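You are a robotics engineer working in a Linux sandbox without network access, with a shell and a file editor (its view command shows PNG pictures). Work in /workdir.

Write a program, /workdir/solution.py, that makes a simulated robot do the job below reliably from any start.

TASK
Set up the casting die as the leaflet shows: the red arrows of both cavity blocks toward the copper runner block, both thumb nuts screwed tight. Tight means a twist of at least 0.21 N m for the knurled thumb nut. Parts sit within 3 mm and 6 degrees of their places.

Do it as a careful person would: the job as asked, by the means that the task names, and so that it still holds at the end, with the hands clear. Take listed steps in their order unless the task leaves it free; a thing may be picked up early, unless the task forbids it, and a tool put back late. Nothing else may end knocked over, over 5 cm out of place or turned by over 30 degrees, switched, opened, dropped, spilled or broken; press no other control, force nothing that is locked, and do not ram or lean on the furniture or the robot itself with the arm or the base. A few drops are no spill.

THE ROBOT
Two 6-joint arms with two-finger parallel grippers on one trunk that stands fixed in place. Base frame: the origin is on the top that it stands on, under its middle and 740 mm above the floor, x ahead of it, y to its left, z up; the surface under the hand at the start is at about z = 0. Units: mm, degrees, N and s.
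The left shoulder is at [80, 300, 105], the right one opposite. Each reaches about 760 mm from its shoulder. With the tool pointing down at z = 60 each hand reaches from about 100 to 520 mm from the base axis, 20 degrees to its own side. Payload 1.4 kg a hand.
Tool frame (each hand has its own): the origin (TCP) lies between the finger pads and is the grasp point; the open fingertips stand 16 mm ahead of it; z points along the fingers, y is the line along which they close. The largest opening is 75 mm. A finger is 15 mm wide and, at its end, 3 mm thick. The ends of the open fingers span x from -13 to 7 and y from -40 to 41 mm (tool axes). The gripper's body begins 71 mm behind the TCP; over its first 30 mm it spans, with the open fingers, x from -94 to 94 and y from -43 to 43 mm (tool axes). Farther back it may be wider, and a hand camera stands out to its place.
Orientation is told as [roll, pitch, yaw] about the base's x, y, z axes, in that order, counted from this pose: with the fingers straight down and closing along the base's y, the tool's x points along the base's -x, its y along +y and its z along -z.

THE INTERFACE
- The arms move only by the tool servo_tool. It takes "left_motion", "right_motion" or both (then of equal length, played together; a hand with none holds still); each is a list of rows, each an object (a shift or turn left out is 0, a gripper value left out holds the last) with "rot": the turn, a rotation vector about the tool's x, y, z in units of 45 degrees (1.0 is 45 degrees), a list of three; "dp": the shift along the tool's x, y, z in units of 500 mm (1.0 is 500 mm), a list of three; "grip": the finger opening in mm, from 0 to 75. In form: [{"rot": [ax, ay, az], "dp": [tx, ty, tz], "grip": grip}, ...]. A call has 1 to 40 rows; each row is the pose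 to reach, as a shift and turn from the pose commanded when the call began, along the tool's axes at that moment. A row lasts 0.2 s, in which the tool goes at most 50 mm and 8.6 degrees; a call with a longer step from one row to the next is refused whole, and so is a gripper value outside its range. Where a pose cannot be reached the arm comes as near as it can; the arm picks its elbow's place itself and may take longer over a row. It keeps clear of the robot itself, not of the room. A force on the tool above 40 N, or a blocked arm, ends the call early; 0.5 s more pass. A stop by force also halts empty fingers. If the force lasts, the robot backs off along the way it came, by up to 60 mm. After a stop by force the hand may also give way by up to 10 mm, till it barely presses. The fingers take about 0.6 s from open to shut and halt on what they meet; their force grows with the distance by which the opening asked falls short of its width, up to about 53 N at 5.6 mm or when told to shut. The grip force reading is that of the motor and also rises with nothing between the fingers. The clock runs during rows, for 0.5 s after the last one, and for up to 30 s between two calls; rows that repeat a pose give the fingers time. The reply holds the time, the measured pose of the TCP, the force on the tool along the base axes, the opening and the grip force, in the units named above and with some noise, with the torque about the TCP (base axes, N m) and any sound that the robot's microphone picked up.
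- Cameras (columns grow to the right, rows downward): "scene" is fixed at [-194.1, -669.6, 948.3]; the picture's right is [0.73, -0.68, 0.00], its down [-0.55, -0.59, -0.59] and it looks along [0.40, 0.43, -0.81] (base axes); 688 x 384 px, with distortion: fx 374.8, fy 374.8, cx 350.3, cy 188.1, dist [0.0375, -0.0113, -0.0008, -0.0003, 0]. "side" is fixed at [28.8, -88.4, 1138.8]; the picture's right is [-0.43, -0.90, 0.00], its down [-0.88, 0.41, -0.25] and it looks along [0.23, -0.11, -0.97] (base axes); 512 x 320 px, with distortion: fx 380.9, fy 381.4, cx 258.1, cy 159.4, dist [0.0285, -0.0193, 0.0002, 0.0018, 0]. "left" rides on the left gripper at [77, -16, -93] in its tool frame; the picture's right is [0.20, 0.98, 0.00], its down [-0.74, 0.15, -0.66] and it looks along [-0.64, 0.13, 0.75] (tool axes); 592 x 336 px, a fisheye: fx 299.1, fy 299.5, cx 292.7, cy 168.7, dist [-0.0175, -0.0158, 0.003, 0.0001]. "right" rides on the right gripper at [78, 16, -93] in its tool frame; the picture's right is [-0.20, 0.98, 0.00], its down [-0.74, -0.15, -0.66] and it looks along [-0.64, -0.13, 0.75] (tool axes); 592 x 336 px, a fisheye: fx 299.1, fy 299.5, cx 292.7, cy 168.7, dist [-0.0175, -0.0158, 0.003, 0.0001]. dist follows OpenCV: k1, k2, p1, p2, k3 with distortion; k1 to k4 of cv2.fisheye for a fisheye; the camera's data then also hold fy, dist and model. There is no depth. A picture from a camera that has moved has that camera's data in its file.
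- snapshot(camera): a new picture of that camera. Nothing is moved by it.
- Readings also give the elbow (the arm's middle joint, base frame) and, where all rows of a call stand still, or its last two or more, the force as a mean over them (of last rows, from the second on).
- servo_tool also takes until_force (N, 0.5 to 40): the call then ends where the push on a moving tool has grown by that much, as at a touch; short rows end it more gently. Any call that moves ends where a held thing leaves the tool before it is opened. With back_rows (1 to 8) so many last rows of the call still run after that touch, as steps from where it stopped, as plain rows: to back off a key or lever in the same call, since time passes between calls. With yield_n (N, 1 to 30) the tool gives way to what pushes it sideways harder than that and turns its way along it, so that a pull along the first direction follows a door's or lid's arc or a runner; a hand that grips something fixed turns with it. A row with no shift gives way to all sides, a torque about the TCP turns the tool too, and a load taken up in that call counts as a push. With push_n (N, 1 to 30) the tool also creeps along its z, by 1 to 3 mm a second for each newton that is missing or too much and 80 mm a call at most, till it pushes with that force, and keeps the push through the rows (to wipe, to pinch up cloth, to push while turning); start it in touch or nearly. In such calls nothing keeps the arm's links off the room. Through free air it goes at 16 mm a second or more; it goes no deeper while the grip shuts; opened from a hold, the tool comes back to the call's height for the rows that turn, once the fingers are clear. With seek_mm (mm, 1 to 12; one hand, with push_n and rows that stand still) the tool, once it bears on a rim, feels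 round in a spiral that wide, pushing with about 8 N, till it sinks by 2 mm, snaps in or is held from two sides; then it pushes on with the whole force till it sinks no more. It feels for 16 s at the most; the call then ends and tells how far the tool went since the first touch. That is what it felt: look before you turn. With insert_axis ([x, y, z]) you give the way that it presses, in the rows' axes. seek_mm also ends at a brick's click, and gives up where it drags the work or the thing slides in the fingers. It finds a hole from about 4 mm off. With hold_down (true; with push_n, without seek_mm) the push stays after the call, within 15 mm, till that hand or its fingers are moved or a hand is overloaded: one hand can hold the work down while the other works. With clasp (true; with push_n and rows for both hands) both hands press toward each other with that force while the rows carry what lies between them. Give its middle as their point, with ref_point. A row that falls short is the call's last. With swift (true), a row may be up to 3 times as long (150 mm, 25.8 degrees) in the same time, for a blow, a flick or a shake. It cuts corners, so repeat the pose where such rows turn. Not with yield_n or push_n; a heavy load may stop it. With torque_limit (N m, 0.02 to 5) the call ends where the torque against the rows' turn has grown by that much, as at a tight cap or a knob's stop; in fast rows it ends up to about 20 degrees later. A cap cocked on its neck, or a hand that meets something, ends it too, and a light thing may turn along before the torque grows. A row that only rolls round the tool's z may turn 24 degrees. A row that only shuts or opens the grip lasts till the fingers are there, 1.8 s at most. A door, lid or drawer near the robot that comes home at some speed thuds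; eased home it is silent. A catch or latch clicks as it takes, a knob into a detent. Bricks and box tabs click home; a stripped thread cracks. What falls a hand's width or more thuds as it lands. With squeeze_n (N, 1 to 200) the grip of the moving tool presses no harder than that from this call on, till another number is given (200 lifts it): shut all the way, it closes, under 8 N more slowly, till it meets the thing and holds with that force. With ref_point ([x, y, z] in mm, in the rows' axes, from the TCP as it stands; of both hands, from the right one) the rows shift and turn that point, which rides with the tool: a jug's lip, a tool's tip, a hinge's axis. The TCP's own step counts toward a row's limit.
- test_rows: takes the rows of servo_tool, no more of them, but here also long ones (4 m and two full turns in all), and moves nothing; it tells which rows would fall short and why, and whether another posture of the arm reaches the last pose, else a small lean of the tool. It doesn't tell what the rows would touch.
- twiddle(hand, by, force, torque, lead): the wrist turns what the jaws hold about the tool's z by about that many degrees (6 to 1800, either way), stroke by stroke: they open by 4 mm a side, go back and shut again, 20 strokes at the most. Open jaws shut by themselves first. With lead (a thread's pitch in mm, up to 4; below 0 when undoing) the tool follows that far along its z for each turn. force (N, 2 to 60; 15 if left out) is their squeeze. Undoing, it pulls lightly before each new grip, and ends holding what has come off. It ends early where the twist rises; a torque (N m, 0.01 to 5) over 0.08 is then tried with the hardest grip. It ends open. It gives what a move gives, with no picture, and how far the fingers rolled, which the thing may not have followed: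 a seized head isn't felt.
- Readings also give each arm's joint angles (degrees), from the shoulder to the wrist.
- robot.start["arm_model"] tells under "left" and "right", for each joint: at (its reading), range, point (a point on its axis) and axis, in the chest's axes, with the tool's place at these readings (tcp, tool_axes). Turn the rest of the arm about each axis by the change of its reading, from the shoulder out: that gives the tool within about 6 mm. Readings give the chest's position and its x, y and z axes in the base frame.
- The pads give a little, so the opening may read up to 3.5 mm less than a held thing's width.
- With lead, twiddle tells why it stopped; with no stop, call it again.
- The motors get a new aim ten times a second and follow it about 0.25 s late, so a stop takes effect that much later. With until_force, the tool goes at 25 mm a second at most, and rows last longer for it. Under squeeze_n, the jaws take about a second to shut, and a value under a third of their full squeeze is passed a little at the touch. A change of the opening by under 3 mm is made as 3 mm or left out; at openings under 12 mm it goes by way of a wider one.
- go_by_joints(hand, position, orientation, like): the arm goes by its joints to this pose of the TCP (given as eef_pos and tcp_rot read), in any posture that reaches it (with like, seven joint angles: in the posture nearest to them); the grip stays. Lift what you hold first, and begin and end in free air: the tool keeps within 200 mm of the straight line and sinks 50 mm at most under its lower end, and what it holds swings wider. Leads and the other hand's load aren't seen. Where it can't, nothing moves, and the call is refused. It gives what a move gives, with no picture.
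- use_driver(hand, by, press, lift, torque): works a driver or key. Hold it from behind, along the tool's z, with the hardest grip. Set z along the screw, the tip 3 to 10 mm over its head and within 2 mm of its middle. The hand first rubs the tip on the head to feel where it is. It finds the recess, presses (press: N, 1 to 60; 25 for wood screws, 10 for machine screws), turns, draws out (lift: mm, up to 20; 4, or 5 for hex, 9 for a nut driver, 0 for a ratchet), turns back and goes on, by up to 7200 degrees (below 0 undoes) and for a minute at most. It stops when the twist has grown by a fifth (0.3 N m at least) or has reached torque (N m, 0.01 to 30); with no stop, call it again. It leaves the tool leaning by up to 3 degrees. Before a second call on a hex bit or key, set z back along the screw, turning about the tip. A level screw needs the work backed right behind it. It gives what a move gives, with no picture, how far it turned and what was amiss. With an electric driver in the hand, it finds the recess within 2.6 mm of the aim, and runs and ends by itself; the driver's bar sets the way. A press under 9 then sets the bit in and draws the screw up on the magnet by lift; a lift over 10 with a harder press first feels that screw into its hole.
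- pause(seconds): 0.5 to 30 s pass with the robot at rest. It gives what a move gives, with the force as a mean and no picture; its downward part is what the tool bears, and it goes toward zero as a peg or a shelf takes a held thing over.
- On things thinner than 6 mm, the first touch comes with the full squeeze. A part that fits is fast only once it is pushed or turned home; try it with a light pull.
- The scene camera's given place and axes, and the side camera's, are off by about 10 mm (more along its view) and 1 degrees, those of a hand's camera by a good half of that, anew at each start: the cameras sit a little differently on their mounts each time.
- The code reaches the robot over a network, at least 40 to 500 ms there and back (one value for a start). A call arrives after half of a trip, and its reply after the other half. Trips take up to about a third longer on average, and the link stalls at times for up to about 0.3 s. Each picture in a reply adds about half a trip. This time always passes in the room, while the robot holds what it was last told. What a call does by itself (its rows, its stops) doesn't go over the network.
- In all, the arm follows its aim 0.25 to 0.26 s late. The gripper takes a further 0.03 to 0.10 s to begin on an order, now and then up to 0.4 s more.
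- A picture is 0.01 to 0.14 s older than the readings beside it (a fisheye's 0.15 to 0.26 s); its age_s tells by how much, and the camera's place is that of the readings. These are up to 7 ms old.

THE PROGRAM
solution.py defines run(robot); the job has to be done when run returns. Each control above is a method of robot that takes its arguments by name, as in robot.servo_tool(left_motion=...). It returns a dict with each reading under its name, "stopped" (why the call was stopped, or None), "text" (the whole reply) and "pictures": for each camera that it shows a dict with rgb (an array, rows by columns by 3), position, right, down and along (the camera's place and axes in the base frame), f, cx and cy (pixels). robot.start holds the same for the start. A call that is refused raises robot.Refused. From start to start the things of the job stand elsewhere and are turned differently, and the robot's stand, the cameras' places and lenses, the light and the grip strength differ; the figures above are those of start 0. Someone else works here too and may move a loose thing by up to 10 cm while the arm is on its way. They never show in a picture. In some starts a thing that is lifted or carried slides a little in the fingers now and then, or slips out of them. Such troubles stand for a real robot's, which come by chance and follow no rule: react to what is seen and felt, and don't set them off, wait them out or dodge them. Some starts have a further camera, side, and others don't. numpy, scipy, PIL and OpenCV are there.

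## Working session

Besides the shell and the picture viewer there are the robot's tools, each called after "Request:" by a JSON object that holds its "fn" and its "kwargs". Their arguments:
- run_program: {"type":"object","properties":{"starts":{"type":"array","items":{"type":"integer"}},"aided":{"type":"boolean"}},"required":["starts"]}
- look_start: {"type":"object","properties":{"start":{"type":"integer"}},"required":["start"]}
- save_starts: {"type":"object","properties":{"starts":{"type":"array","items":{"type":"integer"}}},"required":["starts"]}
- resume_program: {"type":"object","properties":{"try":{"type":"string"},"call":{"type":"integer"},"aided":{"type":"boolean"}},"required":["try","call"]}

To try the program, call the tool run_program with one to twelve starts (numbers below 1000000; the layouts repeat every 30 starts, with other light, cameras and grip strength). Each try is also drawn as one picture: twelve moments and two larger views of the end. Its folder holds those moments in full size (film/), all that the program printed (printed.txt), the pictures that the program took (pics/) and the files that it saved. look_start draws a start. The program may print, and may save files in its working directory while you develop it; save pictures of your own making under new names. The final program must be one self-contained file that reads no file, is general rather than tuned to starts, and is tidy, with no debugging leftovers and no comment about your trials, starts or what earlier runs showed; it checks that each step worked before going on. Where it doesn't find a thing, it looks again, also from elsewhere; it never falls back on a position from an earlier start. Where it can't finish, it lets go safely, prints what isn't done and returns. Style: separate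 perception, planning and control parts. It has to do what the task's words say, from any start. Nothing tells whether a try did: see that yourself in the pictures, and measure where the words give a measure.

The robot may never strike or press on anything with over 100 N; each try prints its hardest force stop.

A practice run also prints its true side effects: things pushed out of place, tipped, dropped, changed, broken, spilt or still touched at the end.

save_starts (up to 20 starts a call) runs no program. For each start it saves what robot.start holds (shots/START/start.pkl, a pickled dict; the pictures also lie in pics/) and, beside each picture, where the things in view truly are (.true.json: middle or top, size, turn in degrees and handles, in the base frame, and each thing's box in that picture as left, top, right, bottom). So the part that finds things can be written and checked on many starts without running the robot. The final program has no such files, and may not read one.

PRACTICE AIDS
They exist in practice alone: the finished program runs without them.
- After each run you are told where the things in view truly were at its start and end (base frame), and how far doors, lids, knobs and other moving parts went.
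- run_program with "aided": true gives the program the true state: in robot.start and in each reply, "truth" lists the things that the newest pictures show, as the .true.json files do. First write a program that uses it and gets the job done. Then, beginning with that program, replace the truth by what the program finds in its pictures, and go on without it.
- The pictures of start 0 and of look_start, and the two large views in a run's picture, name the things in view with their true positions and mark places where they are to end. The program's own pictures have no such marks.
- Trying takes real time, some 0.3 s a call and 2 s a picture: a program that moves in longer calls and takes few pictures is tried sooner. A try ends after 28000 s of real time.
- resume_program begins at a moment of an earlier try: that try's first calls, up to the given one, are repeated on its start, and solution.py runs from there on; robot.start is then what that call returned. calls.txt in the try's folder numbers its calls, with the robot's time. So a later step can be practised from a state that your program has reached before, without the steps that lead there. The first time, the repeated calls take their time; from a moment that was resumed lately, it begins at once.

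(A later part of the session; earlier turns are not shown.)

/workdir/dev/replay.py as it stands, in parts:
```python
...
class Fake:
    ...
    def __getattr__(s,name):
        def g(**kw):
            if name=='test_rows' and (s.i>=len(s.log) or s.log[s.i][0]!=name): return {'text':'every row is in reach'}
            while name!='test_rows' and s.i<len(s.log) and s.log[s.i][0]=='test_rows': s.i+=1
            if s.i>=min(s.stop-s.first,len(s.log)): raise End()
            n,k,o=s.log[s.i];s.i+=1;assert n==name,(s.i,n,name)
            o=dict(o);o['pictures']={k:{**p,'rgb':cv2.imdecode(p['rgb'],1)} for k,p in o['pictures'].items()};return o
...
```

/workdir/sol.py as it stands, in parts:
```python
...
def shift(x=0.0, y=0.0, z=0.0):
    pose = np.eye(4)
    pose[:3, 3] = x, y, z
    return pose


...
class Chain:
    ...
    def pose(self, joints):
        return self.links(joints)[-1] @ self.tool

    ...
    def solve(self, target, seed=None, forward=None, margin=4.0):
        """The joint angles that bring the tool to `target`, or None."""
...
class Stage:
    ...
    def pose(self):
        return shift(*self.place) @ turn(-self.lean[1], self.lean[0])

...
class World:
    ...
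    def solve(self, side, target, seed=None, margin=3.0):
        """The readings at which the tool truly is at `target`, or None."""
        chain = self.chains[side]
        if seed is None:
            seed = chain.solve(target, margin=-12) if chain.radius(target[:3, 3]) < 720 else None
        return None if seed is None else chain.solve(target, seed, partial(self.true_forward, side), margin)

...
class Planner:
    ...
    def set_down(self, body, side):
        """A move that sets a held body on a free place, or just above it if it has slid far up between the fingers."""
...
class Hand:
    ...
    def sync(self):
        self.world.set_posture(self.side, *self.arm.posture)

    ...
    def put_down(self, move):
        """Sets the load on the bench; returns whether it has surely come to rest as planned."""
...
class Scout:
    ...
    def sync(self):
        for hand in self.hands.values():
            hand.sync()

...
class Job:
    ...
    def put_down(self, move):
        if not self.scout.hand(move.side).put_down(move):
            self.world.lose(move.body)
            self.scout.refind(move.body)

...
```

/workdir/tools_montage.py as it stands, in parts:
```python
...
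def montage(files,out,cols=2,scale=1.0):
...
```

```bash
cd /workdir; sed -n '/^822 TAKE/,/^1334 TAKE/p' runs/049_start205/trace.txt | cut -c1-170 | head -70; cat src/24_kinds.py; cat t71.py
```

```text
822 TAKE slot core left pitch 30 tilt 0  cost 10.6 7.0 seat [246.9 110.4 0.2]
  825 look 4 / 5 0.32/1.00 MISS  gap 35.8 w 0.0
825 TROUBLE the slot core isn't where it was
  831 READ 3 True [('slot core', '[247.0 111.2 9.5]', 180)]
858 TAKE slot core left pitch 0 tilt 0  cost 10.3 7.6 seat [202.4 627.3 0.0]
  860 look 2 / 2 0.67/1.00   gap 57.1 w 0.0
  862 look 3 / 3 0.67/1.00   gap 57.1 w 0.0
  864 look 3 / 3 0.72/1.00   gap 57.1 w 0.0
  866 look 3 / 3 0.69/1.00   gap 57.1 w 0.0
  874 look 6 / 6 0.85/0.67 0.52/0.66  [-1.6 -2.0 38.0 0.5 -0.2 -0.3] gap 36.5 w 0.9
  882 look 6 / 6 0.75/0.68 0.46/0.66  [1.5 -0.6 17.4 -10.0 -3.9 -0.4] gap 36.5 w 1.0
    884 stage [1.7 -2.9 7.0 -10.3 -3.9 0.1] [2.3 -0.3 2.7]
    886 stage [-1.5 2.0 2.8 -9.8 -3.5 0.0] [-0.7 -0.6 -0.2]
    888 stage [-1.3 2.0 -0.7 -0.0 0.3 -0.1] [-0.9 0.4 -1.3]
    890 stage [-0.7 2.2 -0.7 0.1 0.2 0.0] [1.0 -0.1 3.5]
  891 look 7 / 7 0.54/0.51 0.59/0.61  [-0.8 1.8 -0.8 -0.0 0.2 0.1] gap 36.5 w 1.0
  attempt True [-4.0 10.0]
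  897 look 6 / 6 0.49/0.85  [-0.7 0.5 0.1 -0.0 0.1 180.0] gap 46.6 w 0.0
1030 TAKE slot core right pitch 150 tilt 180  cost 13.4 5.2 relay [246.7 111.4 19.0]
  1035 look 5 / 5 0.41/1.00   gap 57.0 w 0.0
  1038 look 4 / 4 0.43/1.00   gap 57.0 w 0.0
  1041 look 2 / 2 0.40/1.00   gap 57.0 w 0.0
  1044 look 2 / 2 0.39/1.00   gap 57.0 w 0.0
  1047 look 2 / 2 0.48/1.00   gap 57.0 w 0.0
  1055 look 6 / 6 0.87/0.81   gap 36.4 w 0.9
  1063 look 6 / 6 0.72/1.00   gap 46.4 w 0.0
  1063 PUT False [273.1 63.4 7.7] 90
  1074 READ 3 True [('slot core', '[278.5 65.2 7.7]', 90)]
1110 TAKE slot core left pitch 52 tilt 90  cost 9.7 4.0 relay [285.3 71.8 7.7]
  1112 look 6 / 6 0.52/1.00   gap 57.5 w 0.0
  1114 look 6 / 6 0.47/1.00   gap 57.5 w 0.0
  1116 look 7 / 7 0.44/1.00   gap 57.5 w 0.0
  1121 look 5 / 5 0.71/0.68   gap 36.4 w 0.9
  1126 look 5 / 5 0.48/1.00   gap 46.4 w 0.0
  1126 PUT False [280.0 70.0 0.0] 0
  1132 READ 3 True []
  1138 READ 3 True []
  1158 READ 10 True []
  1167 READ 4 True []
  1207 READ 13 True [('slot core', '[218.4 352.9 30.5]', 176)]
  1222 READ 3 True []
  1250 READ 7 True []
  1259 READ 3 True [('slot core', '[276.0 65.4 9.5]', 180)]
1334 TAKE slot core left pitch 142 tilt 180  cost 9.9 4.4 relay [276.0 65.4 19.0]
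STANDING = (0, 0)


@dataclass(eq=False)
class Kind:
    """A sort of thing on the bench. Its frame is at the middle of its foot, x along the die."""
    name: str
    shape: Shape
    count: int
    colour: str
    size: tuple
    period: float                # the turn about z after which it looks the same; 0 if it is round
    weight: float = 0.0
    grip_height: float = 0.0     # where the pads take it, above its foot
    bite: float = 0.0            # how far the fingertips reach past that point
    closings: tuple = (0,)       # the turns of the hand in which it can be taken; 0 closes along its y
    rests: tuple = (STANDING,)   # the tilts about y and x in which it may lie, the usual ones first
    usual: int = 1               # how many of them need no fall
    tipping: float = 14.0        # let go at up to this tilt, it drops onto its foot
    reversible: bool = False     # whether it looks the same upside down
    least_support: float = 0.4   # the share of its edges that a picture has to bear out

    @property
    def round(self):
        return self.period == 0

    @property
    def middle(self):
        return np.array([0, 0, self.size[2] / 2])

    @property
    def sides(self):
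        """The rests in which it lies on a side."""
        return [rest for rest in self.rests if 90 in np.abs(rest)]

    @cached_property
    def spins(self):
        """The turns after which it looks the same."""
        flips = [np.eye(4)] + [shift(z=self.size[2]) @ turn(y=180)] * self.reversible
        return np.array([flip @ turn(z=angle) for flip in flips for angle in np.arange(0, 360, self.period or 15)])

    def on_floor(self, pose, floor=0.0):
        """A pose raised or lowered till the thing touches the floor."""
        return shift(z=floor - apply(pose, self.shape.corners)[:, 2].min()) @ pose

    def resting(self, rest, x, y, yaw, floor=0.0):
        """Its pose when it lies in one of its rests (tilts about y and x), its middle over x, y."""
        return self.on_floor(flat(x, y, yaw) @ turn(y=rest[0]) @ turn(x=rest[1]) @ shift(*-self.middle), floor)

    def lookalikes(self, rest, pose):
        """The poses in a rest that have the outline of this one."""
        if self.round or self.reversible or rest[0] == 180 or not any(rest):
            return [pose]
        middle = apply(pose, self.middle)
        return [pose, shift(*middle) @ turn(z=180) @ shift(*-middle) @ pose]


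BLOCK_RESTS = ((0, 0), (0, 90), (90, 0), (180, 0))

BOLSTER = Kind("bolster", bolster_shape(), 1, "grey", (270, 90, 22), 180)
STAND = Kind("pin stand", stand_shape(), 1, "brown", (220, 52, 22), 180)
PLATE = Kind("clamp plate", plate_shape(), 1, "blue", (264, 52, 12), 180, 5.0, 7.5, 4.5,
             rests=BLOCK_RESTS[:1], reversible=True)
COPPER = Kind("copper runner block", copper_shape(), 1, "copper", (28, 50, 38), 180, 5.0, 29, 9, (0, 90), BLOCK_RESTS)
CAVITY = Kind("cavity block", cavity_shape(), 2, "pale", (69.8, 49.4, 20), 360, 5.2, 14.5, 5, (0, 180),
              BLOCK_RESTS + ((0, -90), (-90, 0)))
CORE = Kind("slot core", core_shape(), 2, "brass", (37.4, 15.4, 19), 180, 0.9, 14, 4, (0, 90), BLOCK_RESTS)
COVER = Kind("cover block", cover_shape(), 2, "dark", (69.1, 49.8, 12), 180, 2.6, 7.5, 4,
             rests=BLOCK_RESTS[:3], reversible=True)
PILLAR = Kind("guide pillar", turned_shape([(4, 0, 2, 5), (5, 2, 60, 5), (5, 60, 62, 4)]), 2, "pale",
              (10, 10, 62), 0, 0.4, 52, 8, rests=((90, 0),), tipping=0, reversible=True, least_support=0.33)
BUSH = Kind("sprue bush", turned_shape([(7, 0, 11.5, 7), (13.7, 11.5, 24, 13.7)], 9.7), 1, "brass",
            (27.4, 27.4, 24), 0, 0.5, 18.5, 3.5, rests=((0, 0), (90, 0), (60, 0), (180, 0)), usual=3, tipping=9)
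CONE = Kind("pouring cone", turned_shape([(8.3, 0, 12, 8.3), (20.7, 20.7, 36, 20.7)], 17.2), 1, "pale",
            (41.4, 41.4, 36), 0, 0.5, 29, 7, rests=((0, 0), (90, 0), (59, 0), (180, 0)), usual=3, tipping=7)
WASHER = Kind("thick washer", turned_shape([(9.9, 0, 11.7, 9.9)], 4.5, 4.5), 2, "pale",
              (19.8, 19.8, 11.7), 0, 0.2, 7.5, 4, rests=((0, 0), (90, 0)), reversible=True, least_support=0.37)
NUT = Kind("thumb nut", turned_shape([(7.5, 0, 5, 7.5), (14.7, 5, 14, 14.7)], 4.4, 4.4), 2, "brass",
           (29, 29, 14), 0, 0.5, 9, 5.5, rests=((0, 0), (90, 0), (180, 0)))

LANDMARKS = (BOLSTER, PLATE, STAND)
LOOSE = (COPPER, CAVITY, CORE, COVER, BUSH, CONE, WASHER, NUT)
from dev.replay import *
np.set_printoptions(precision=2,suppress=True,linewidth=220)
run,ck=sys.argv[1:3];r,(job,body)=at(run,ck);r.stop=int(sys.argv[3])
f=Eyes.trial
def g(s,si,p):
    r=f(s,si,p);print('  trial',si.kind.name,si.rest,si.middle.round(),round(si.score,2),np.round(r,2));return r
Eyes.trial=g
po=G['place_outline'];ims=[]
def h(picture,camera,colours,patch,kind,rest,floor,widest):
    o=po(picture,camera,colours,patch,kind,rest,floor,widest)
    if widest<5 and o: print('outline',patch[:,0].mean(0),cv2.contourArea(patch),o and (round(o[0],2),apply(o[1],kind.middle)))
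    if not any(p is picture for p,_ in ims): ims.append((picture,colours[kind.colour]))
    return o
G['place_outline']=h
try: job.scout.refind(body)
except End: pass
print([(b.kind.name,job.world.middle(b)) for b in job.world.of_kind(body.kind)])
montage([np.where(m[...,None],(0,255,0),p.rgb[...,::-1]).astype(np.uint8) for p,m in ims[:6]],'v/f.png',3,1)
```

```bash
cd /workdir; cat src/38_eyes.py
```

```text
# ======================================================================================
# Perception: keeping the world up to date
# ======================================================================================

WELL_BACKED = 0.42


def backed(sightings):
    """Each sighting with its score raised by the best two that agree with it from other pictures."""
    for sighting in sightings:
        others = sorted((other.score for other in sightings
                         if other.kind is sighting.kind and other.rest == sighting.rest
                         and other.picture is not sighting.picture and length(other.middle - sighting.middle) < 9),
                        reverse=True)
        yield sighting, sighting.score + 0.25 * sum(others[:2])


def in_sight(point, within=520):
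    """Whether a point in the camera's frame is ahead of it and near enough."""
    return length(point) < within and point[2] > 0.3 * length(point)


class Eyes:
    """Reads pictures into the world."""

    def __init__(self, world):
        self.world, self.doubted = world, []

    @contextlib.contextmanager
    def doubting(self, place):
        """In here nothing is sighted at this place."""
        self.doubted = [place]
        try:
            yield
        finally:
            self.doubted = []

    def enter(self, picture):
        """Sets the world to the picture's posture and blinds the pixels that the fingers cover."""
        world, side = self.world, picture.side
        world.set_posture(side, *picture.posture)
        view = world.view(side, world.fingers[side])[0]
        fingers = picture.silhouette(finger_shape(picture.gap, inverse(view)[:3, 3]), view)
        picture.blind = (cv2.dilate(fingers, np.ones((5, 5))) | picture.rim) > 0
        picture.grey = (cv2.erode(fingers, np.ones((9, 9))) > picture.rim)

    def find_fingers(self, picture):
        """Learns from the fingers' outlines how the camera sits on the hand."""
        world, side = self.world, picture.side
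        world.set_posture(side, *picture.posture)
        picture.blind = picture.rim > 0
        picture.blind[285:] = True
        view, covariance = world.expect(side, world.fingers[side])
        shape = finger_shape(picture.gap, inverse(view)[:3, 3])
        shape.solids = []
        start = view
        for scale in (1.0, 0.2):
            start = start @ from_twist(Edges(picture, shape, start, ()).search(covariance * scale, 45))
        world.absorb(side, world.fingers[side], match_shape(picture, shape, view, covariance, start=start))

    def blockers(self, picture, view, kind, body=None):
        """The followed bodies that may hide a part of a thing, with their poses in the camera's frame."""
        camera = inverse(self.world.camera(picture.side)[0])
        middle, found = apply(view, kind.middle), []
        for other in self.world.bodies:
            other_view = camera @ self.world.pose(other)
            centre = apply(other_view, other.kind.middle)
            share = np.clip(centre @ middle / (middle @ middle), 0, 1)
            reach = (length(kind.size) + length(other.kind.size)) / 2
            if other is not body and length(centre - share * middle) < reach:
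                found.append((other.kind.shape, other_view))
        return found

    def match(self, picture, body):
        """Matches a body where it is expected, and farther round if that fits badly; None if it hardly shows."""
        view, covariance = self.world.expect(picture.side, body)
        if not in_sight(apply(view, body.kind.middle)):
            return None
        blockers = self.blockers(picture, view, body.kind, body)

        def within(doubt):
            match = match_shape(picture, body.kind.shape, view, doubt, blockers)
            return match if match and (match.seen > 0.3 or len(match.pixels) > 40) else None

        near = within(covariance)
        far = near and near.support < 0.66 and within(self.world.expect(picture.side, body, 0.9)[1])
        if not far:
            return near
        jump = to_twist(inverse(near.view) @ far.view)
        surprise = (jump @ np.linalg.solve(covariance + MODEL_DOUBT, jump)) ** 0.5
        lead = 0.08 + min(0.012 * surprise, 0.12) * (near.support > body.kind.least_support)
        return far if far.support > near.support + lead else near

    def follow(self, picture, bodies):
        """Takes in where the picture shows these bodies. Returns whether it does, for each that it ought to show."""
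        shown = {}
        for body in bodies:
            match = self.match(picture, body)
            if match:
                shown[body] = (match.support * body.trust > body.kind.least_support
                               and self.world.absorb(picture.side, body, match))
                if shown[body] and body.kind is CAVITY and body.parent is None and tilt_of(self.world.pose(body)) < 20:
                    self.read_arrows(picture, body)
        return shown

    def covered(self, picture, bodies):
        """The pixels of these bodies, with a margin."""
        camera, mask = inverse(self.world.camera(picture.side)[0]), np.zeros_like(picture.rim)
        for body in bodies:
            view = camera @ self.world.pose(body)
            if in_sight(view[:3, 3], np.inf):
                mask |= picture.silhouette(body.kind.shape, view)
        return cv2.dilate(mask, np.ones((5, 5))) > 0

    def accounted_for(self, picture, colours):
        """The pixels of the small bodies. Things may lie on the die, so its parts count only in these colours."""
        mask = np.zeros_like(picture.blind)
        for body in sorted(self.world.bodies, key=lambda body: self.world.pose(body)[2, 3]):
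            if body.fitted and body.kind.colour not in colours:
                mask &= ~self.covered(picture, [body])
            elif body.kind not in LANDMARKS:
                mask |= self.covered(picture, [body])
        return mask

    def sight(self, picture, kinds, fallen=False, widest=3.5, deviation=ON_BENCH):
        """Everything in the picture that may be a thing of these kinds."""
        world, sightings = self.world, []
        camera, colours = world.camera(picture.side)[0], picture.colours(picture.grey)
        taken = self.accounted_for(picture, {kind.colour for kind in kinds})
        colours = {name: mask & ~taken for name, mask in colours.items()}
        for kind in kinds:
            rests = kind.rests if fallen else kind.rests[:kind.usual]
            for patch, rest in itertools.product(patches(colours[kind.colour]), rests):
                floor = self.floor_under(picture, camera, patch, kind)
                score, pose = place_outline(picture, camera, colours, patch, kind, rest, floor, widest) or (0, None)
                for pose in kind.lookalikes(rest, pose) if score else []:
                    view, covariance = world.expect_at(picture.side, kind, pose, deviation)
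                    match = match_shape(picture, kind.shape, view, covariance, within=4 if kind in LANDMARKS else 2)
                    if match:
                        sightings.append(Sighting(kind, rest, pose, score * match.support, picture, match, deviation))
        return sightings

    def sight_riders(self, picture, kinds):
        """The round things that may stand on the loose plate, even where they blend with what is behind them."""
        world, sightings = self.world, []
        camera, colours = world.camera(picture.side)[0], picture.colours(picture.grey)
        spots = [apply(world.pose(plate), (x, y, 0)) for plate in world.of_kind(PLATE) if not plate.fitted
                 for x in range(-126, 127, 14) for y in range(-21, 22, 14)]
        for kind, spot in itertools.product((kind for kind in kinds if kind.round), spots):
            pose = kind.resting(STANDING, *spot[:2], 0, PLATE.size[2])
            pixels = picture.project(apply(inverse(camera) @ pose, kind.shape.probes))
            if length(spot - camera[:3, 3]) < 400 and picture.lookup(colours[kind.colour], pixels).mean() > 0.6:
                match = match_shape(picture, kind.shape, *world.expect_at(picture.side, kind, pose, ON_BENCH), within=2)
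                if match:
                    pose = kind.resting(STANDING, *(camera @ match.view)[:2, 3], 0, PLATE.size[2])
                    score = match.support * match.seen
                    sightings.append(Sighting(kind, STANDING, pose, score, picture, match, ON_BENCH))
        return sightings

    def sight_caught(self, picture, kinds):
        """The things that may have dropped into a seat, or part of the way."""
        world, sightings, colours = self.world, [], picture.colours(picture.grey)
        for seat in (seat for seat in world.free_seats if seat.kind in kinds):
            kind = seat.kind
            coloured = cv2.dilate(colours[kind.colour].astype(np.uint8), np.ones((5, 5)))
            for height in {6 * round(stage.place[2] / 6) for stage in seat.stages}:
                pose = world.goal_of(seat) @ shift(z=height)
                view, covariance = world.expect_at(picture.side, kind, pose, CAUGHT)
                blockers = self.blockers(picture, view, kind)
                match = in_sight(view[:3, 3], 400) and match_shape(picture, kind.shape, view, covariance, blockers)
                if match and picture.lookup(coloured, match.pixels).mean() > 0.6:
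                    score = match.support * match.seen
                    sightings.append(Sighting(kind, STANDING, pose, score, picture, match, CAUGHT, in_seat=True))
        return sightings

    def floor_under(self, picture, camera, patch, kind):
        """The height of what a thing lies on: the bench, one of the big things or a block in the die."""
        floor = 0.0
        for body in self.world.bodies if kind not in LANDMARKS else []:
            if body.kind in LANDMARKS or (body.fitted and not body.kind.round):
                pose = self.world.pose(body)
                top = pose[2, 3] + body.kind.size[2]
                spot = on_level(camera, picture.rays(patch[:, 0].mean(axis=0)), top + min(kind.size) * 0.6)
                if np.all(np.abs(apply(inverse(pose), (*spot, top))[:2]) < np.array(body.kind.size[:2]) / 2):
                    floor = max(floor, top)
        return floor

    def take_landmarks(self, pictures, kinds):
        """Starts following the big things, best sightings first; they also reveal the arms' errors."""
        world, sightings = self.world, []
        for picture in pictures if kinds else []:
            self.enter(picture)
            sightings += self.sight(picture, kinds)
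        for sighting in sorted(sightings, key=lambda sighting: -sighting.match.support * sighting.match.seen):
            if sighting.match.support > 0.58 and sighting.match.seen > 0.5:
                self.enter(sighting.picture)
                self.confirm((world.of_kind(sighting.kind) or [world.add(sighting.kind, sighting.pose)])[0], sighting)

    def confirm(self, body, sighting):
        """Takes a sighting in as one of this body, which may be followed half a turn round."""
        match = sighting.match
        if (inverse(sighting.pose) @ self.world.pose(body))[0, 0] < 0:
            flip = adjoint(turn(z=180))
            match = replace(match, view=match.view @ turn(z=180), information=flip.T @ match.information @ flip,
                            pull=flip.T @ match.pull)
        self.world.absorb(sighting.picture.side, body, match)

    def adopt(self, sighting):
        """Starts following what was sighted."""
        self.enter(sighting.picture)
        body = self.world.add(sighting.kind, sighting.pose, None, sighting.deviation)
        self.confirm(body, sighting)
        return body

    def calibrate(self, side, pictures):
        """Lays the big things on their colours in all of an arm's pictures at once, however wrong its readings are."""
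        world, scenes = self.world, []
        slots = slice(world.errors[side]["offset"].start, world.errors[side]["base"].stop)
        for picture in (picture for picture in pictures if picture.side == side):
            self.enter(picture)
            colours = picture.colours(picture.grey)
            for body in world.bodies:
                view, slopes = world.view(side, body)
                if body.kind in LANDMARKS and in_sight(view[:3, 3]):
                    scenes.append((picture, body, view, slopes[:, slots], colours[body.kind.colour]))

        def merit(guesses):
            return sum(colour_fit(picture, body.kind, view, guesses @ slopes.T, mask)
                       for picture, body, view, slopes, mask in scenes) / len(scenes) ** 0.5

        if not scenes:
            return
        guess, matches = narrow_down([merit] * 8, world.covariance[slots, slots]), []
        for picture, body, view, slopes, _ in scenes:
            self.enter(picture)
            view = view @ from_twist(slopes @ guess)
            blockers = self.blockers(picture, view, body.kind, body)
            match = match_shape(picture, body.kind.shape, view, world.expect(side, body)[1], blockers, within=4)
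            matches.append((match, picture, body))
        for match, picture, body in sorted((each for each in matches if each[0]), key=lambda each: -each[0].support):
            if match.support > 0.55 and match.seen > 0.3:
                self.enter(picture)
                world.absorb(side, body, match)

    def sight_all(self, pictures, kinds, sight):
        """The sightings in these pictures with their backing, the best first."""
        sightings = []
        for picture in pictures if kinds else []:
            self.enter(picture)
            sightings += filter(self.vacant, sight(picture, kinds))
        return sorted(backed(sightings), key=lambda pair: -pair[1])

    def take_loose(self, pictures, kinds):
        """Adds the missing bodies of these kinds that the pictures show best."""
        for sighting, backing in self.sight_all(pictures, kinds, self.sight):
            if backing > WELL_BACKED and self.world.missing([sighting.kind]) and self.vacant(sighting):
                self.adopt(sighting)

    def take_stray(self, pictures, kind, near=None):
        """Adds a missing body, however it lies; the rival sightings are each tried against all pictures."""
        verdicts, fallen = [], partial(self.sight, fallen=True)
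        ways = ((fallen, 1.0), (partial(fallen, widest=60), 1.0), (partial(fallen, deviation=ASLANT), 0.8),
                (self.sight_riders, 1.0), (self.sight_caught, 1.0))
        for sight, credit in ways:
            for rival, backing in self.rivals(pictures, kind, sight, near):
                evidence, support = self.trial(rival, pictures)
                margin = 0.01 if backing > kind.least_support + 0.02 else 0.08
                if evidence > 12 and support > kind.least_support + margin:
                    verdicts.append((evidence * credit, rival))
        return self.adopt(max(verdicts, key=lambda verdict: verdict[0])[1]) if verdicts else None

    def rivals(self, pictures, kind, sight, near):
        """The best sightings that differ from each other, with their backing."""
        rivals = []
        for sighting, backing in self.sight_all(pictures, [kind], sight):
            close = near is None or length((sighting.middle - near)[:2]) < 150
            if close and sighting.score > 0.12 and not any(sighting.resembles(rival) for rival, _ in rivals):
                rivals.append((sighting, backing))
        return rivals[:12]

    def trial(self, sighting, pictures):
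        """How much speaks for a sighting in the pictures taken nearest to it, and its mean support there."""
        def distance(picture):
            return length(self.world.chains[picture.side].pose(picture.posture[0])[:3, 3] - sighting.middle)

        evidence, worth, chance = 0.0, 1e-9, sighting.kind.least_support - 0.1
        with self.world.supposing():
            body = self.adopt(sighting)
            for picture in sorted(pictures, key=distance)[:4]:
                self.enter(picture)
                match = self.match(picture, body)
                if match:
                    fits = match.support > chance and self.world.absorb(picture.side, body, match)
                    evidence += match.worth * min(match.support, 1 if fits else chance)
                    worth += match.worth
            if self.world.bottom(body) < -3:
                return 0.0, 0.0
        return (evidence - chance * worth) * (1.0 if any(sighting.rest) else 1.08), evidence / worth

    def vacant(self, sighting):
        """Whether neither the robot nor a followed body is where this thing was sighted."""
        middle, world = sighting.middle, self.world
        if length(middle[:2]) < 55 or any(length(middle - place) < 25 for place in self.doubted):
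            return False
        for chain in world.chains.values():
            if chain.radius(middle) < 55 or np.all(np.abs(middle - chain.foot)[:2] < FOOT_PLATE + 4):
                return False
        for body in [] if sighting.in_seat else world.bodies:
            outside = np.abs(apply(inverse(world.pose(body)), middle) - body.kind.middle) - np.array(body.kind.size) / 2
            if outside.max() < min(sighting.kind.size) * 0.3:
                return False
        return True

    def take_pillars(self, pictures):
        """Looks into each hole of the stand for the pillars that are still missing."""
        world = self.world
        for stand in world.of_kind(STAND) if world.missing([PILLAR]) else []:
            spots = [world.pose(stand) @ shift(x, 0, STAND_FLOOR) for x in STAND_HOLES]
            supports = [[] for _ in spots]
            for picture in pictures:
                self.enter(picture)
                view, covariance = world.expect(picture.side, stand)
                for x, support in zip(STAND_HOLES, supports):
                    spot = shift(x, 0, STAND_FLOOR)
                    carry = adjoint(inverse(spot))
                    doubt = carry @ covariance @ carry.T + doubt_about(PILLAR, spot, IN_STAND)
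                    match = match_shape(picture, PILLAR.shape, view @ spot, doubt, [(STAND.shape, view)])
                    if match and match.seen > 0.5 and length(match.view[:3, 3]) < 420:
                        support.append(match.support)
            scores = [np.sum(support) / (len(support) + 0.3) for support in supports]
            for index in np.argsort(scores)[::-1]:
                taken = any(length((world.pose(body) - spots[index])[:3, 3]) < 20 for body in world.of_kind(PILLAR))
                if scores[index] > 0.24 and not taken and world.missing([PILLAR]):
                    world.add(PILLAR, spots[index], stand, IN_STAND)

    def read_arrows(self, picture, body):
        """Votes on which end of a cavity block its red arrows are at, and turns its frame to them."""
        view = self.world.view(picture.side, body)[0]
        redness = cv2.GaussianBlur(np.log((picture.rgb[..., 0] + 6) / (picture.rgb[..., 1] + 6)), (0, 0), 1.0)
        top = CAVITY.shape.points * (0.8, 0.8, 0) + (0, 0, CAVITY.size[2])
        plain = np.median(picture.lookup(redness, picture.project(apply(view, top))))
        for end in (1, -1):
            pixels = picture.project(apply(view, ARROW_SPOTS * (end, 1, 1)))
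            red = (picture.lookup(redness, pixels) - plain > 0.15)[picture.shows(pixels)]
            body.arrow_votes += end * (2 * red.sum() - len(red))
        if body.arrow_votes < 0:
            self.world.flip(body)
            body.arrow_votes *= -1
```

```bash
cd /workdir; export OMP_NUM_THREADS=1; ls -la runs/049_start205/log.pkl; python3 - <<'E'
import cv2,numpy as np
from tools_montage import montage
d='runs/049_start205/'
montage([cv2.imread(d+f'my_{n}.png') for n in (825,860,1035,1063,1126,1112)],'v/a.png',3,1)
E
sed -n '/^def core_shape/,/^def /p' src/22_shapes.py; cat src/62_hand.py
```

```text
-rw-r--r-- 1 agent agent 932906027 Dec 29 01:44 runs/049_start205/log.pkl
def core_shape():
    shape = Shape()
    shape.rectangle(-18.7, 18.7, 7.7, 0)
    shape.rectangle(-18.7, 18.7, 7.7, 17.5)
    shape.rectangle(-17.2, 17.2, 6.2, 19)
    for x, y in itertools.product((-18.7, 18.7), (-7.7, 7.7)):
        shape.line((x, y, 0), (x, y, 17.5))
    shape.solid([(sx * x, sy * y, z) for sx in (1, -1) for sy in (1, -1)
                 for x, y, z in ((18.7, 7.7, 0), (18.7, 7.7, 17.5), (17.2, 6.2, 19))])
    return shape


def cover_shape():
# ======================================================================================
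# Control: one hand
# ======================================================================================

NUDGED = np.array([1.5, 1.5, 0.05, 0.05, 0.05, 1.5])
MISPLACED = np.array([8, 8, 0, 0, 0, 8])
IN_HAND = np.array([1.2, 0.3, 1.2, 0.7, 2.5, 0.7])
HELD_ASKEW = np.array([2.5, 1.0, 2.0, 5, 5, 6])


class Hand:
    """An arm with its camera: it looks, takes parts and puts them down."""

    def __init__(self, arm, world, eyes, bench):
        self.arm, self.side, self.world, self.eyes, self.bench = arm, arm.side, world, eyes, bench
        self.load, self.held_gap = None, 0.0

    def sync(self):
        self.world.set_posture(self.side, *self.arm.posture)

    def picture(self):
        data = self.arm.robot.snapshot(camera=self.side)["pictures"][self.side]
        picture = Picture(data, self.side, self.arm.posture, self.arm.gap)
        self.eyes.enter(picture)
        return picture

    def look(self, *bodies):
        """Takes a picture and follows these bodies in it, and those round them."""
        self.last = self.picture()
        eye = self.world.camera(self.side)[0][:3, 3]
        others = [body for body in self.world.bodies
                  if body not in bodies and length(self.world.pose(body)[:3, 3] - eye) < 260 + body.kind.size[0] / 2]
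        self.last.shown = self.eyes.follow(self.last, [*others, *bodies])
        return self.last.shown

    def make_sure_of(self, body):
        if not self.look(body).get(body, True) and not body.fitted:
            self.world.shake(body, MISPLACED)
            if not self.eyes.follow(self.last, [body]).get(body):
                raise Trouble(f"the {body.kind.name} isn't where it was", body)

    def posture_for(self, tool, near=True):
        """The posture for a pose of the tool; at a joint's limit the tool leans a little."""
        seed = self.arm.goal if near else None
        for lean, angle in [(0, 0), *itertools.product((2, 4, 7), range(0, 360, 45))]:
            joints = self.world.solve(self.side, tool @ turn(*lean * heading(angle)), seed, margin=1.0)
            if joints is not None:
                return joints
        raise Barred(f"the {self.side} arm can't reach a pose")

    def holding(self, pose):
        """The tool's pose at which the load is at this pose."""
        return pose @ inverse(self.world.pose(self.load)) @ self.world.pose(self.side)

    @property
    def carried(self):
        """The load's shape and its pose in the hand, or None."""
        return self.load and (self.load.kind.shape, inverse(self.holding(np.eye(4))))

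    def check(self, finished):
        self.sync()
        if self.load and self.arm.gap < self.held_gap - 4:
            body, self.load = self.load, None
            self.arm.bear(0.0)
            raise Trouble(f"the {body.kind.name} slipped out of the hand", body)
        if not finished:
            raise Trouble(f"the {self.side} arm was stopped: {self.arm.reply['stopped']}")

    def open_to(self, opening):
        """Sets the empty fingers to an opening. Where it is cramped, the hand rises before they spread."""
        arm = self.arm
        if not self.load and abs(opening - arm.gap) > 3.5:
            room = min(Space(self.world, self.bench, self.side).room(arm.goal, opening))
            if opening > arm.gap and (room < 8 or arm.near_itself(arm.goal)):
                self.fly(raised(arm.goal, 0.5))
            self.check(arm.grip(opening))

    def way_to(self, joints, opening=None):
        """The corners of a free way to a posture, or None. The robot's guard goes by the opening at a move's start."""
        arm = self.arm
        arm.realign()
        if opening and arm.near_itself(joints):
            self.open_to(opening)
        return Space(self.world, self.bench, self.side).route(
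            arm.goal, joints, max(arm.gap, opening or 0), self.carried,
            passes=lambda corners: not arm.test(arm.path_by(corners))[0])

    def fly(self, joints, opening=None, corners=None):
        corners = corners or self.way_to(joints, opening)
        if corners is None:
            raise Barred(f"there is no free way for the {self.side} arm")
        self.check(self.arm.travel(corners, opening))
        self.arm.realign()

    def ease(self, *tools, **manner):
        """Goes slowly through these poses of the tool, in straight lines."""
        corners, start = [], self.world.true_forward(self.side, self.arm.goal)[0]
        for tool in tools:
            twist = to_twist(inverse(start) @ tool)
            count = 1 + int(max(length(twist[:3]) / 15, length(twist[3:]) / 2.5))
            corners += [self.posture_for(start @ from_twist(twist * (k + 1) / count)) for k in range(count)]
            start = tool
        self.check(self.arm.creep(corners, **manner))

    def settle(self, *tools, stride=3.0, shake=1.9):
        """Like `ease`, for a pose in free air; what the arm then lacks tells how much it droops."""
        self.ease(*tools, stride=stride, shake=shake, fading=18)
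        self.arm.learn()

    def take(self, move):
        """Grips the move's body and lifts it."""
        world, body, kind = self.world, move.body, move.body.kind
        depth, lift = (measure(kind, world.pose(body), move.grasp) for measure in (depth_of, lift_for))

        def above(height):
            return shift(z=height) @ world.pose(body) @ move.grasp

        self.fly(self.posture_for(above(lift), near=False), move.opening)
        world.shake(body, IN_SEAT if body.fitted else NUDGED)
        self.make_sure_of(body)
        self.settle(above(depth + 9), stride=4)
        self.make_sure_of(body)
        for tries, shake in enumerate((1.9, 1.9, 2.2, 2.6, 2.6)):
            self.settle(above(0), shake=shake)
            self.look(body)
            miss = to_twist(inverse(above(0)) @ world.pose(self.side))
            if np.all(np.abs(miss[:3]) < np.array([1.2, 2.0, 1.5]) * (1 + 0.5 * (tries > 1))):
                break
        if np.any(np.abs(miss[:3]) > (3.5, 4.5, 3.5)):
            raise Trouble(f"the {self.side} hand doesn't get to the {kind.name}")
        self.check(self.arm.grip(0))
        if not move.holds_at(self.arm.gap):
            raise Trouble(f"the fingers closed to {self.arm.gap} mm on the {kind.name}", None if body.fitted else body)
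        lifted, tool = above(lift), world.pose(self.side)
        world.put(body, tool @ from_twist(-miss * (1, 0, 1, 0, 1, 0)) @ inverse(move.grasp), self.side,
                  HELD_ASKEW if move.askew else IN_HAND, tool)
        self.load, self.held_gap = body, self.arm.gap
        self.arm.bear(kind.weight, inverse(move.spin @ move.grasp)[:3, 3])
        self.ease(lifted, stride=3, fading=2)

    def see_load(self, *others):
        """Looks where the load is in the hand; it may have slid."""
        if not self.look(self.load, *others).get(self.load, True):
            raise Trouble(f"the {self.load.kind.name} isn't seen in the hand")

    def release(self):
        """Takes all strain off the load and lets go of it where it stands."""
        self.arm.bear(0.0)
        self.arm.goal = self.arm.joints.copy()
        self.check(self.arm.creep([], shake=1.4, fading=5))
        self.check(self.arm.grip(self.arm.gap + 10))
        self.load = None

    def back_off(self):
        """After a trouble: eases an empty grip and rises straight up till the hand is in free air."""
        self.sync()
        if np.abs(self.arm.joints - self.arm.goal).max() > 2.5:
            self.arm.goal = self.arm.joints.copy()
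        if not self.load and self.arm.squeeze > 3:
            self.arm.grip(self.arm.gap + 11)
        space = Space(self.world, self.bench, self.side)
        start = self.world.pose(self.side)
        for height in range(0, 100, 10):
            joints = self.world.solve(self.side, shift(z=height) @ start, self.arm.goal, margin=1.0)
            if joints is None:
                height -= 10
                break
            if min(space.room(joints, self.arm.gap, self.carried)) > 16:
                break
        for aside in [(0, 0), *(10 * heading(angle) for angle in range(0, 360, 45))] if height > 0 else []:
            with contextlib.suppress(Barred):
                return self.ease(shift(*aside, height) @ start, stride=3, fading=2)

    def put_down(self, move):
        """Sets the load on the bench; returns whether it has surely come to rest as planned."""
        body, goal = self.load, move.goal @ move.spin
        aim = tipped(body.kind, goal, move.grasp)
        lift = shift(z=lift_for(body.kind, goal, move.grasp))
        self.fly(self.posture_for(self.holding(lift @ aim), near=False))
        seen = self.look(body).get(body, True)
        self.ease(self.holding(aim), push=2 * DOWN, fading=0, stay=2)
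        off = (self.world.pose(body) - aim)[:2, 3]
        self.release()
        self.world.put(body, body.kind.on_floor(shift(*off) @ move.goal), None, ON_BENCH * (0.3, 0.3, 1, 1, 1, 0.5))
        self.ease(lift @ self.world.pose(self.side), stride=4, fading=2)
        return self.look(body).get(body, True) and seen and aim is goal and not move.askew and not toppled(move.goal)
```

View /workdir/v/a.png

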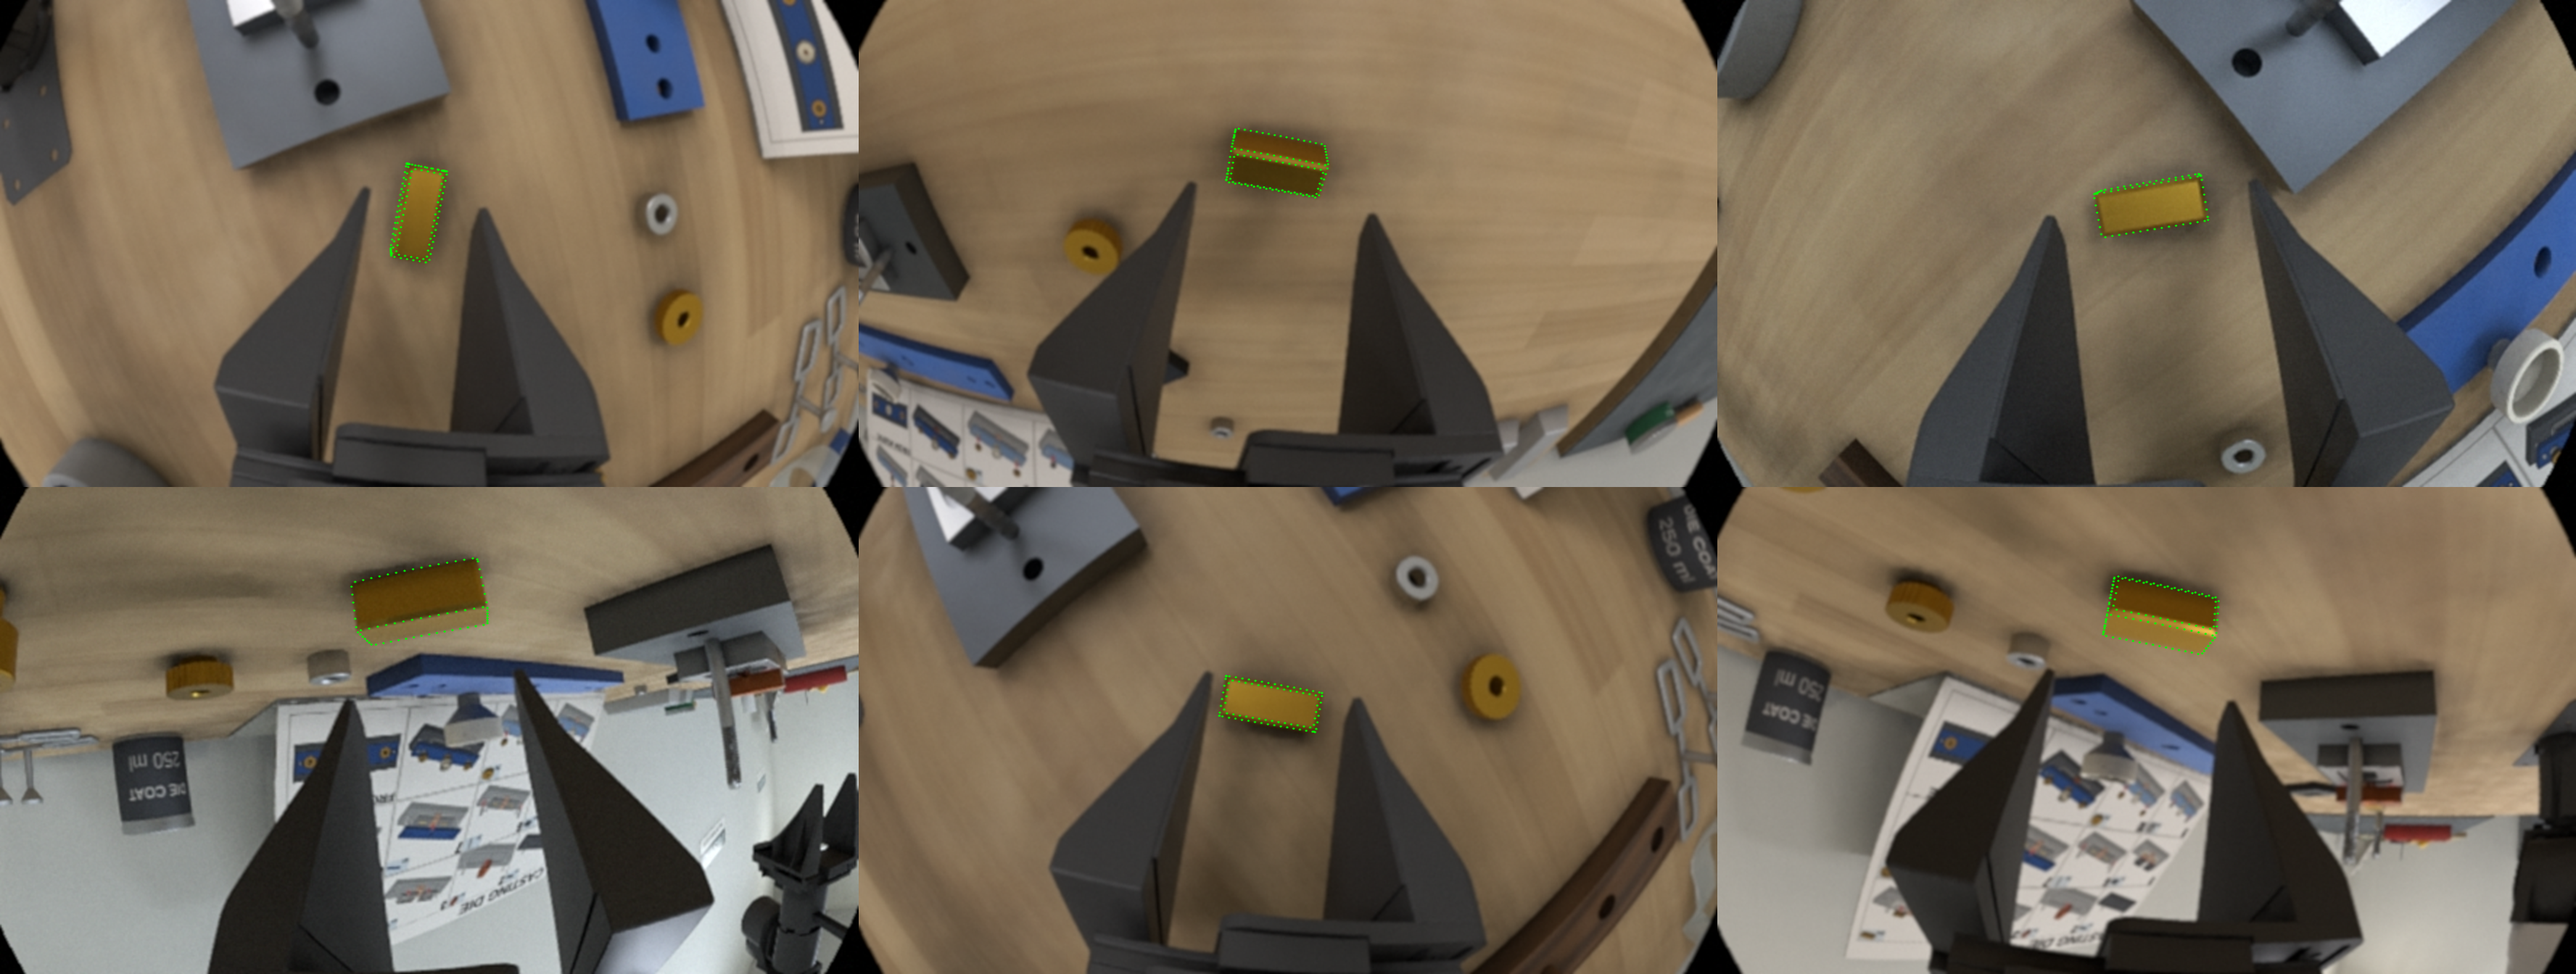

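```bash
cd /workdir; export OMP_NUM_THREADS=1; cat src/00_head.py | sed -n 15,46p; cat dev/rec.py; cat > t91.py <<'E'
from dev.replay import *
import time,cProfile,pstats
class R:
    base=0;log=[]
    class Refused(Exception): pass
    def test_rows(s,**k): print('test');return {'text':'every row is in reach'}
    def servo_tool(s,**k): raise End()
G['_R'][0]=R()
job,t=G['restore']('runs/049_start188/ck_t2145.pkl')
h=job.hands['right'];W=job.world
print(W.pose(h.load)[:3,3])
for height in (40,):
    j=W.solve('right',shift(z=height)@W.pose('right'),h.arm.goal,margin=1.0)
    h.arm.joints=j.copy();h.arm.goal=j.copy();h.sync()
print(W.pose(h.load)[:3,3])
job.planner.hampering=lambda *a:0
t0=time.time()
pr=cProfile.Profile();pr.enable()
m=job.planner.set_down(h.load,'right')
print(time.time()-t0,m.cost,m.goal[:3,3])
try: job.put_down(m)
except End: pass
pr.disable();print(time.time()-t0)
pstats.Stats(pr).sort_stats('cumtime').print_stats(12)
E
timeout 500 python3 t91.py 2>&1 | cut -c1-150 | tail -40
```

```text
import re
from dataclasses import dataclass, replace
from functools import cached_property, lru_cache, partial

import cv2
import numpy as np
from scipy.spatial import ConvexHull
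from scipy.spatial.distance import cdist
from scipy.spatial.transform import Rotation


class Trouble(Exception):
    """A step did not go as planned; `lost` is a body whose place is no longer known."""
    gravity = 1.0

    def __init__(self, message, lost=None):
        super().__init__(message)
        self.lost = lost


class Barred(Trouble):
    """There is no room for a move, or the robot's guard against meeting itself doesn't allow it."""
    gravity = 0.25


class Baffled(Trouble):
    """There is no plan, unless a fresh look shows that things lie otherwise."""
    gravity = 2.0


class Stuck(Trouble):
    """A trouble that another try would not mend."""
import pickle as _pk, time as _tm, traceback as _tb, zlib as _zl, io as _io
np.set_printoptions(precision=2,suppress=True,linewidth=200)
class _Rec:
    def __init__(s,robot):
        s._r=robot;s.start=robot.start;s.Refused=robot.Refused;s.log=[];s.base=0
    def __getattr__(s,name):
        f=getattr(s._r,name)
        def g(**kw):
            try: o=f(**kw)
            except s.Refused as e:
                s.log.append((name,kw,str(e)));raise
            c=dict(o);c['pictures']={k:{a:(b if a!='rgb' else cv2.imencode('.png',b)[1]) for a,b in p.items()} for k,p in o.get('pictures',{}).items()}
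            s.log.append((name,kw,c));return o
        return g
_R=[None]
class _P(_pk.Pickler):
    def persistent_id(s,o):
        if isinstance(o,_Rec): return ('robot',0)
        if isinstance(o,Picture): return ('none',0)
        if isinstance(o,Kind): return ('g',[k for k,v in globals().items() if v is o and k.isupper()][0])
        if isinstance(o,type) and globals().get(o.__name__) is o and o.__module__==Kind.__module__: return ('g',o.__name__)
class _U(_pk.Unpickler):
    def persistent_load(s,p): return _R[0] if p[0]=='robot' else None if p[0]=='none' else globals()[p[1]]
def save(obj,name):
    n=_R[0].base+len(_R[0].log) if _R[0] else 0
    with open(f'ck_{name}.pkl','wb') as f: _P(f).dump((n,obj))
    return n
def restore(path):
    d=open(path,'rb').read();n,obj=_U(_io.BytesIO(d if d[0]==128 else _zl.decompress(d))).load()
    if _R[0]: _R[0].base=n
    return obj
def draw(hand,name,bodies,scale=2):
    p=hand.last;im=cv2.resize(p.rgb[...,::-1].astype(np.uint8),None,fx=scale,fy=scale,interpolation=cv2.INTER_CUBIC)
    for b in bodies:
        v=hand.world.view(hand.side,b)[0]
        if v[2,3]<10: continue
        for u in Edges(p,b.kind.shape,v,hand.eyes.blockers(p,v,b.kind,b)).pixels: cv2.circle(im,tuple(np.round(((u+.5)*scale-.5)*16).astype(int).tolist()),14,(0,255,0),-1,cv2.LINE_AA,4)
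    cv2.imwrite(f'my_{name}.png',im)
_run=globals().get('run')
def run(robot):
    r=_R[0]=_Rec(robot);t=_tm.process_time()
    try: _run(r)
    except Exception: _tb.print_exc()
    finally:
        _pk.dump((robot.start,r.log),open('log.pkl','wb'));print('cpu',round(_tm.process_time()-t),'calls',r.base+len(r.log))
[275.6  141.75  60.06]
[275.58 141.7  100.09]
0.3884758949279785 5.471308155517852 [170.   140.     1.39]
test
test
test
0.4304192066192627
         230791 function calls (230674 primitive calls) in 0.430 seconds

   Ordered by: cumulative time
   List reduced from 369 to 12 due to restriction <12>

   ncalls  tottime  percall  cumtime  percall filename:lineno(function)
        1    0.000    0.000    0.388    0.388 sol:2109(set_down)
        2    0.000    0.000    0.291    0.145 sol:2059(<genexpr>)
        1    0.004    0.004    0.290    0.290 sol:2037(free_places)
      142    0.218    0.002    0.218    0.002 {built-in method scipy.spatial._distance_pybind.cdist_euclidean}
        1    0.000    0.000    0.097    0.097 sol:1990(best_way)
      2/1    0.000    0.000    0.097    0.097 sol:1967(recall)
        1    0.000    0.000    0.097    0.097 sol:1998(choose)
       24    0.000    0.000    0.091    0.004 sol:1973(effort)
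       38    0.000    0.000    0.061    0.002 sol:1056(solve)
       54    0.005    0.000    0.060    0.001 sol:203(solve)
       37    0.001    0.000    0.054    0.001 sol:1723(room)
```

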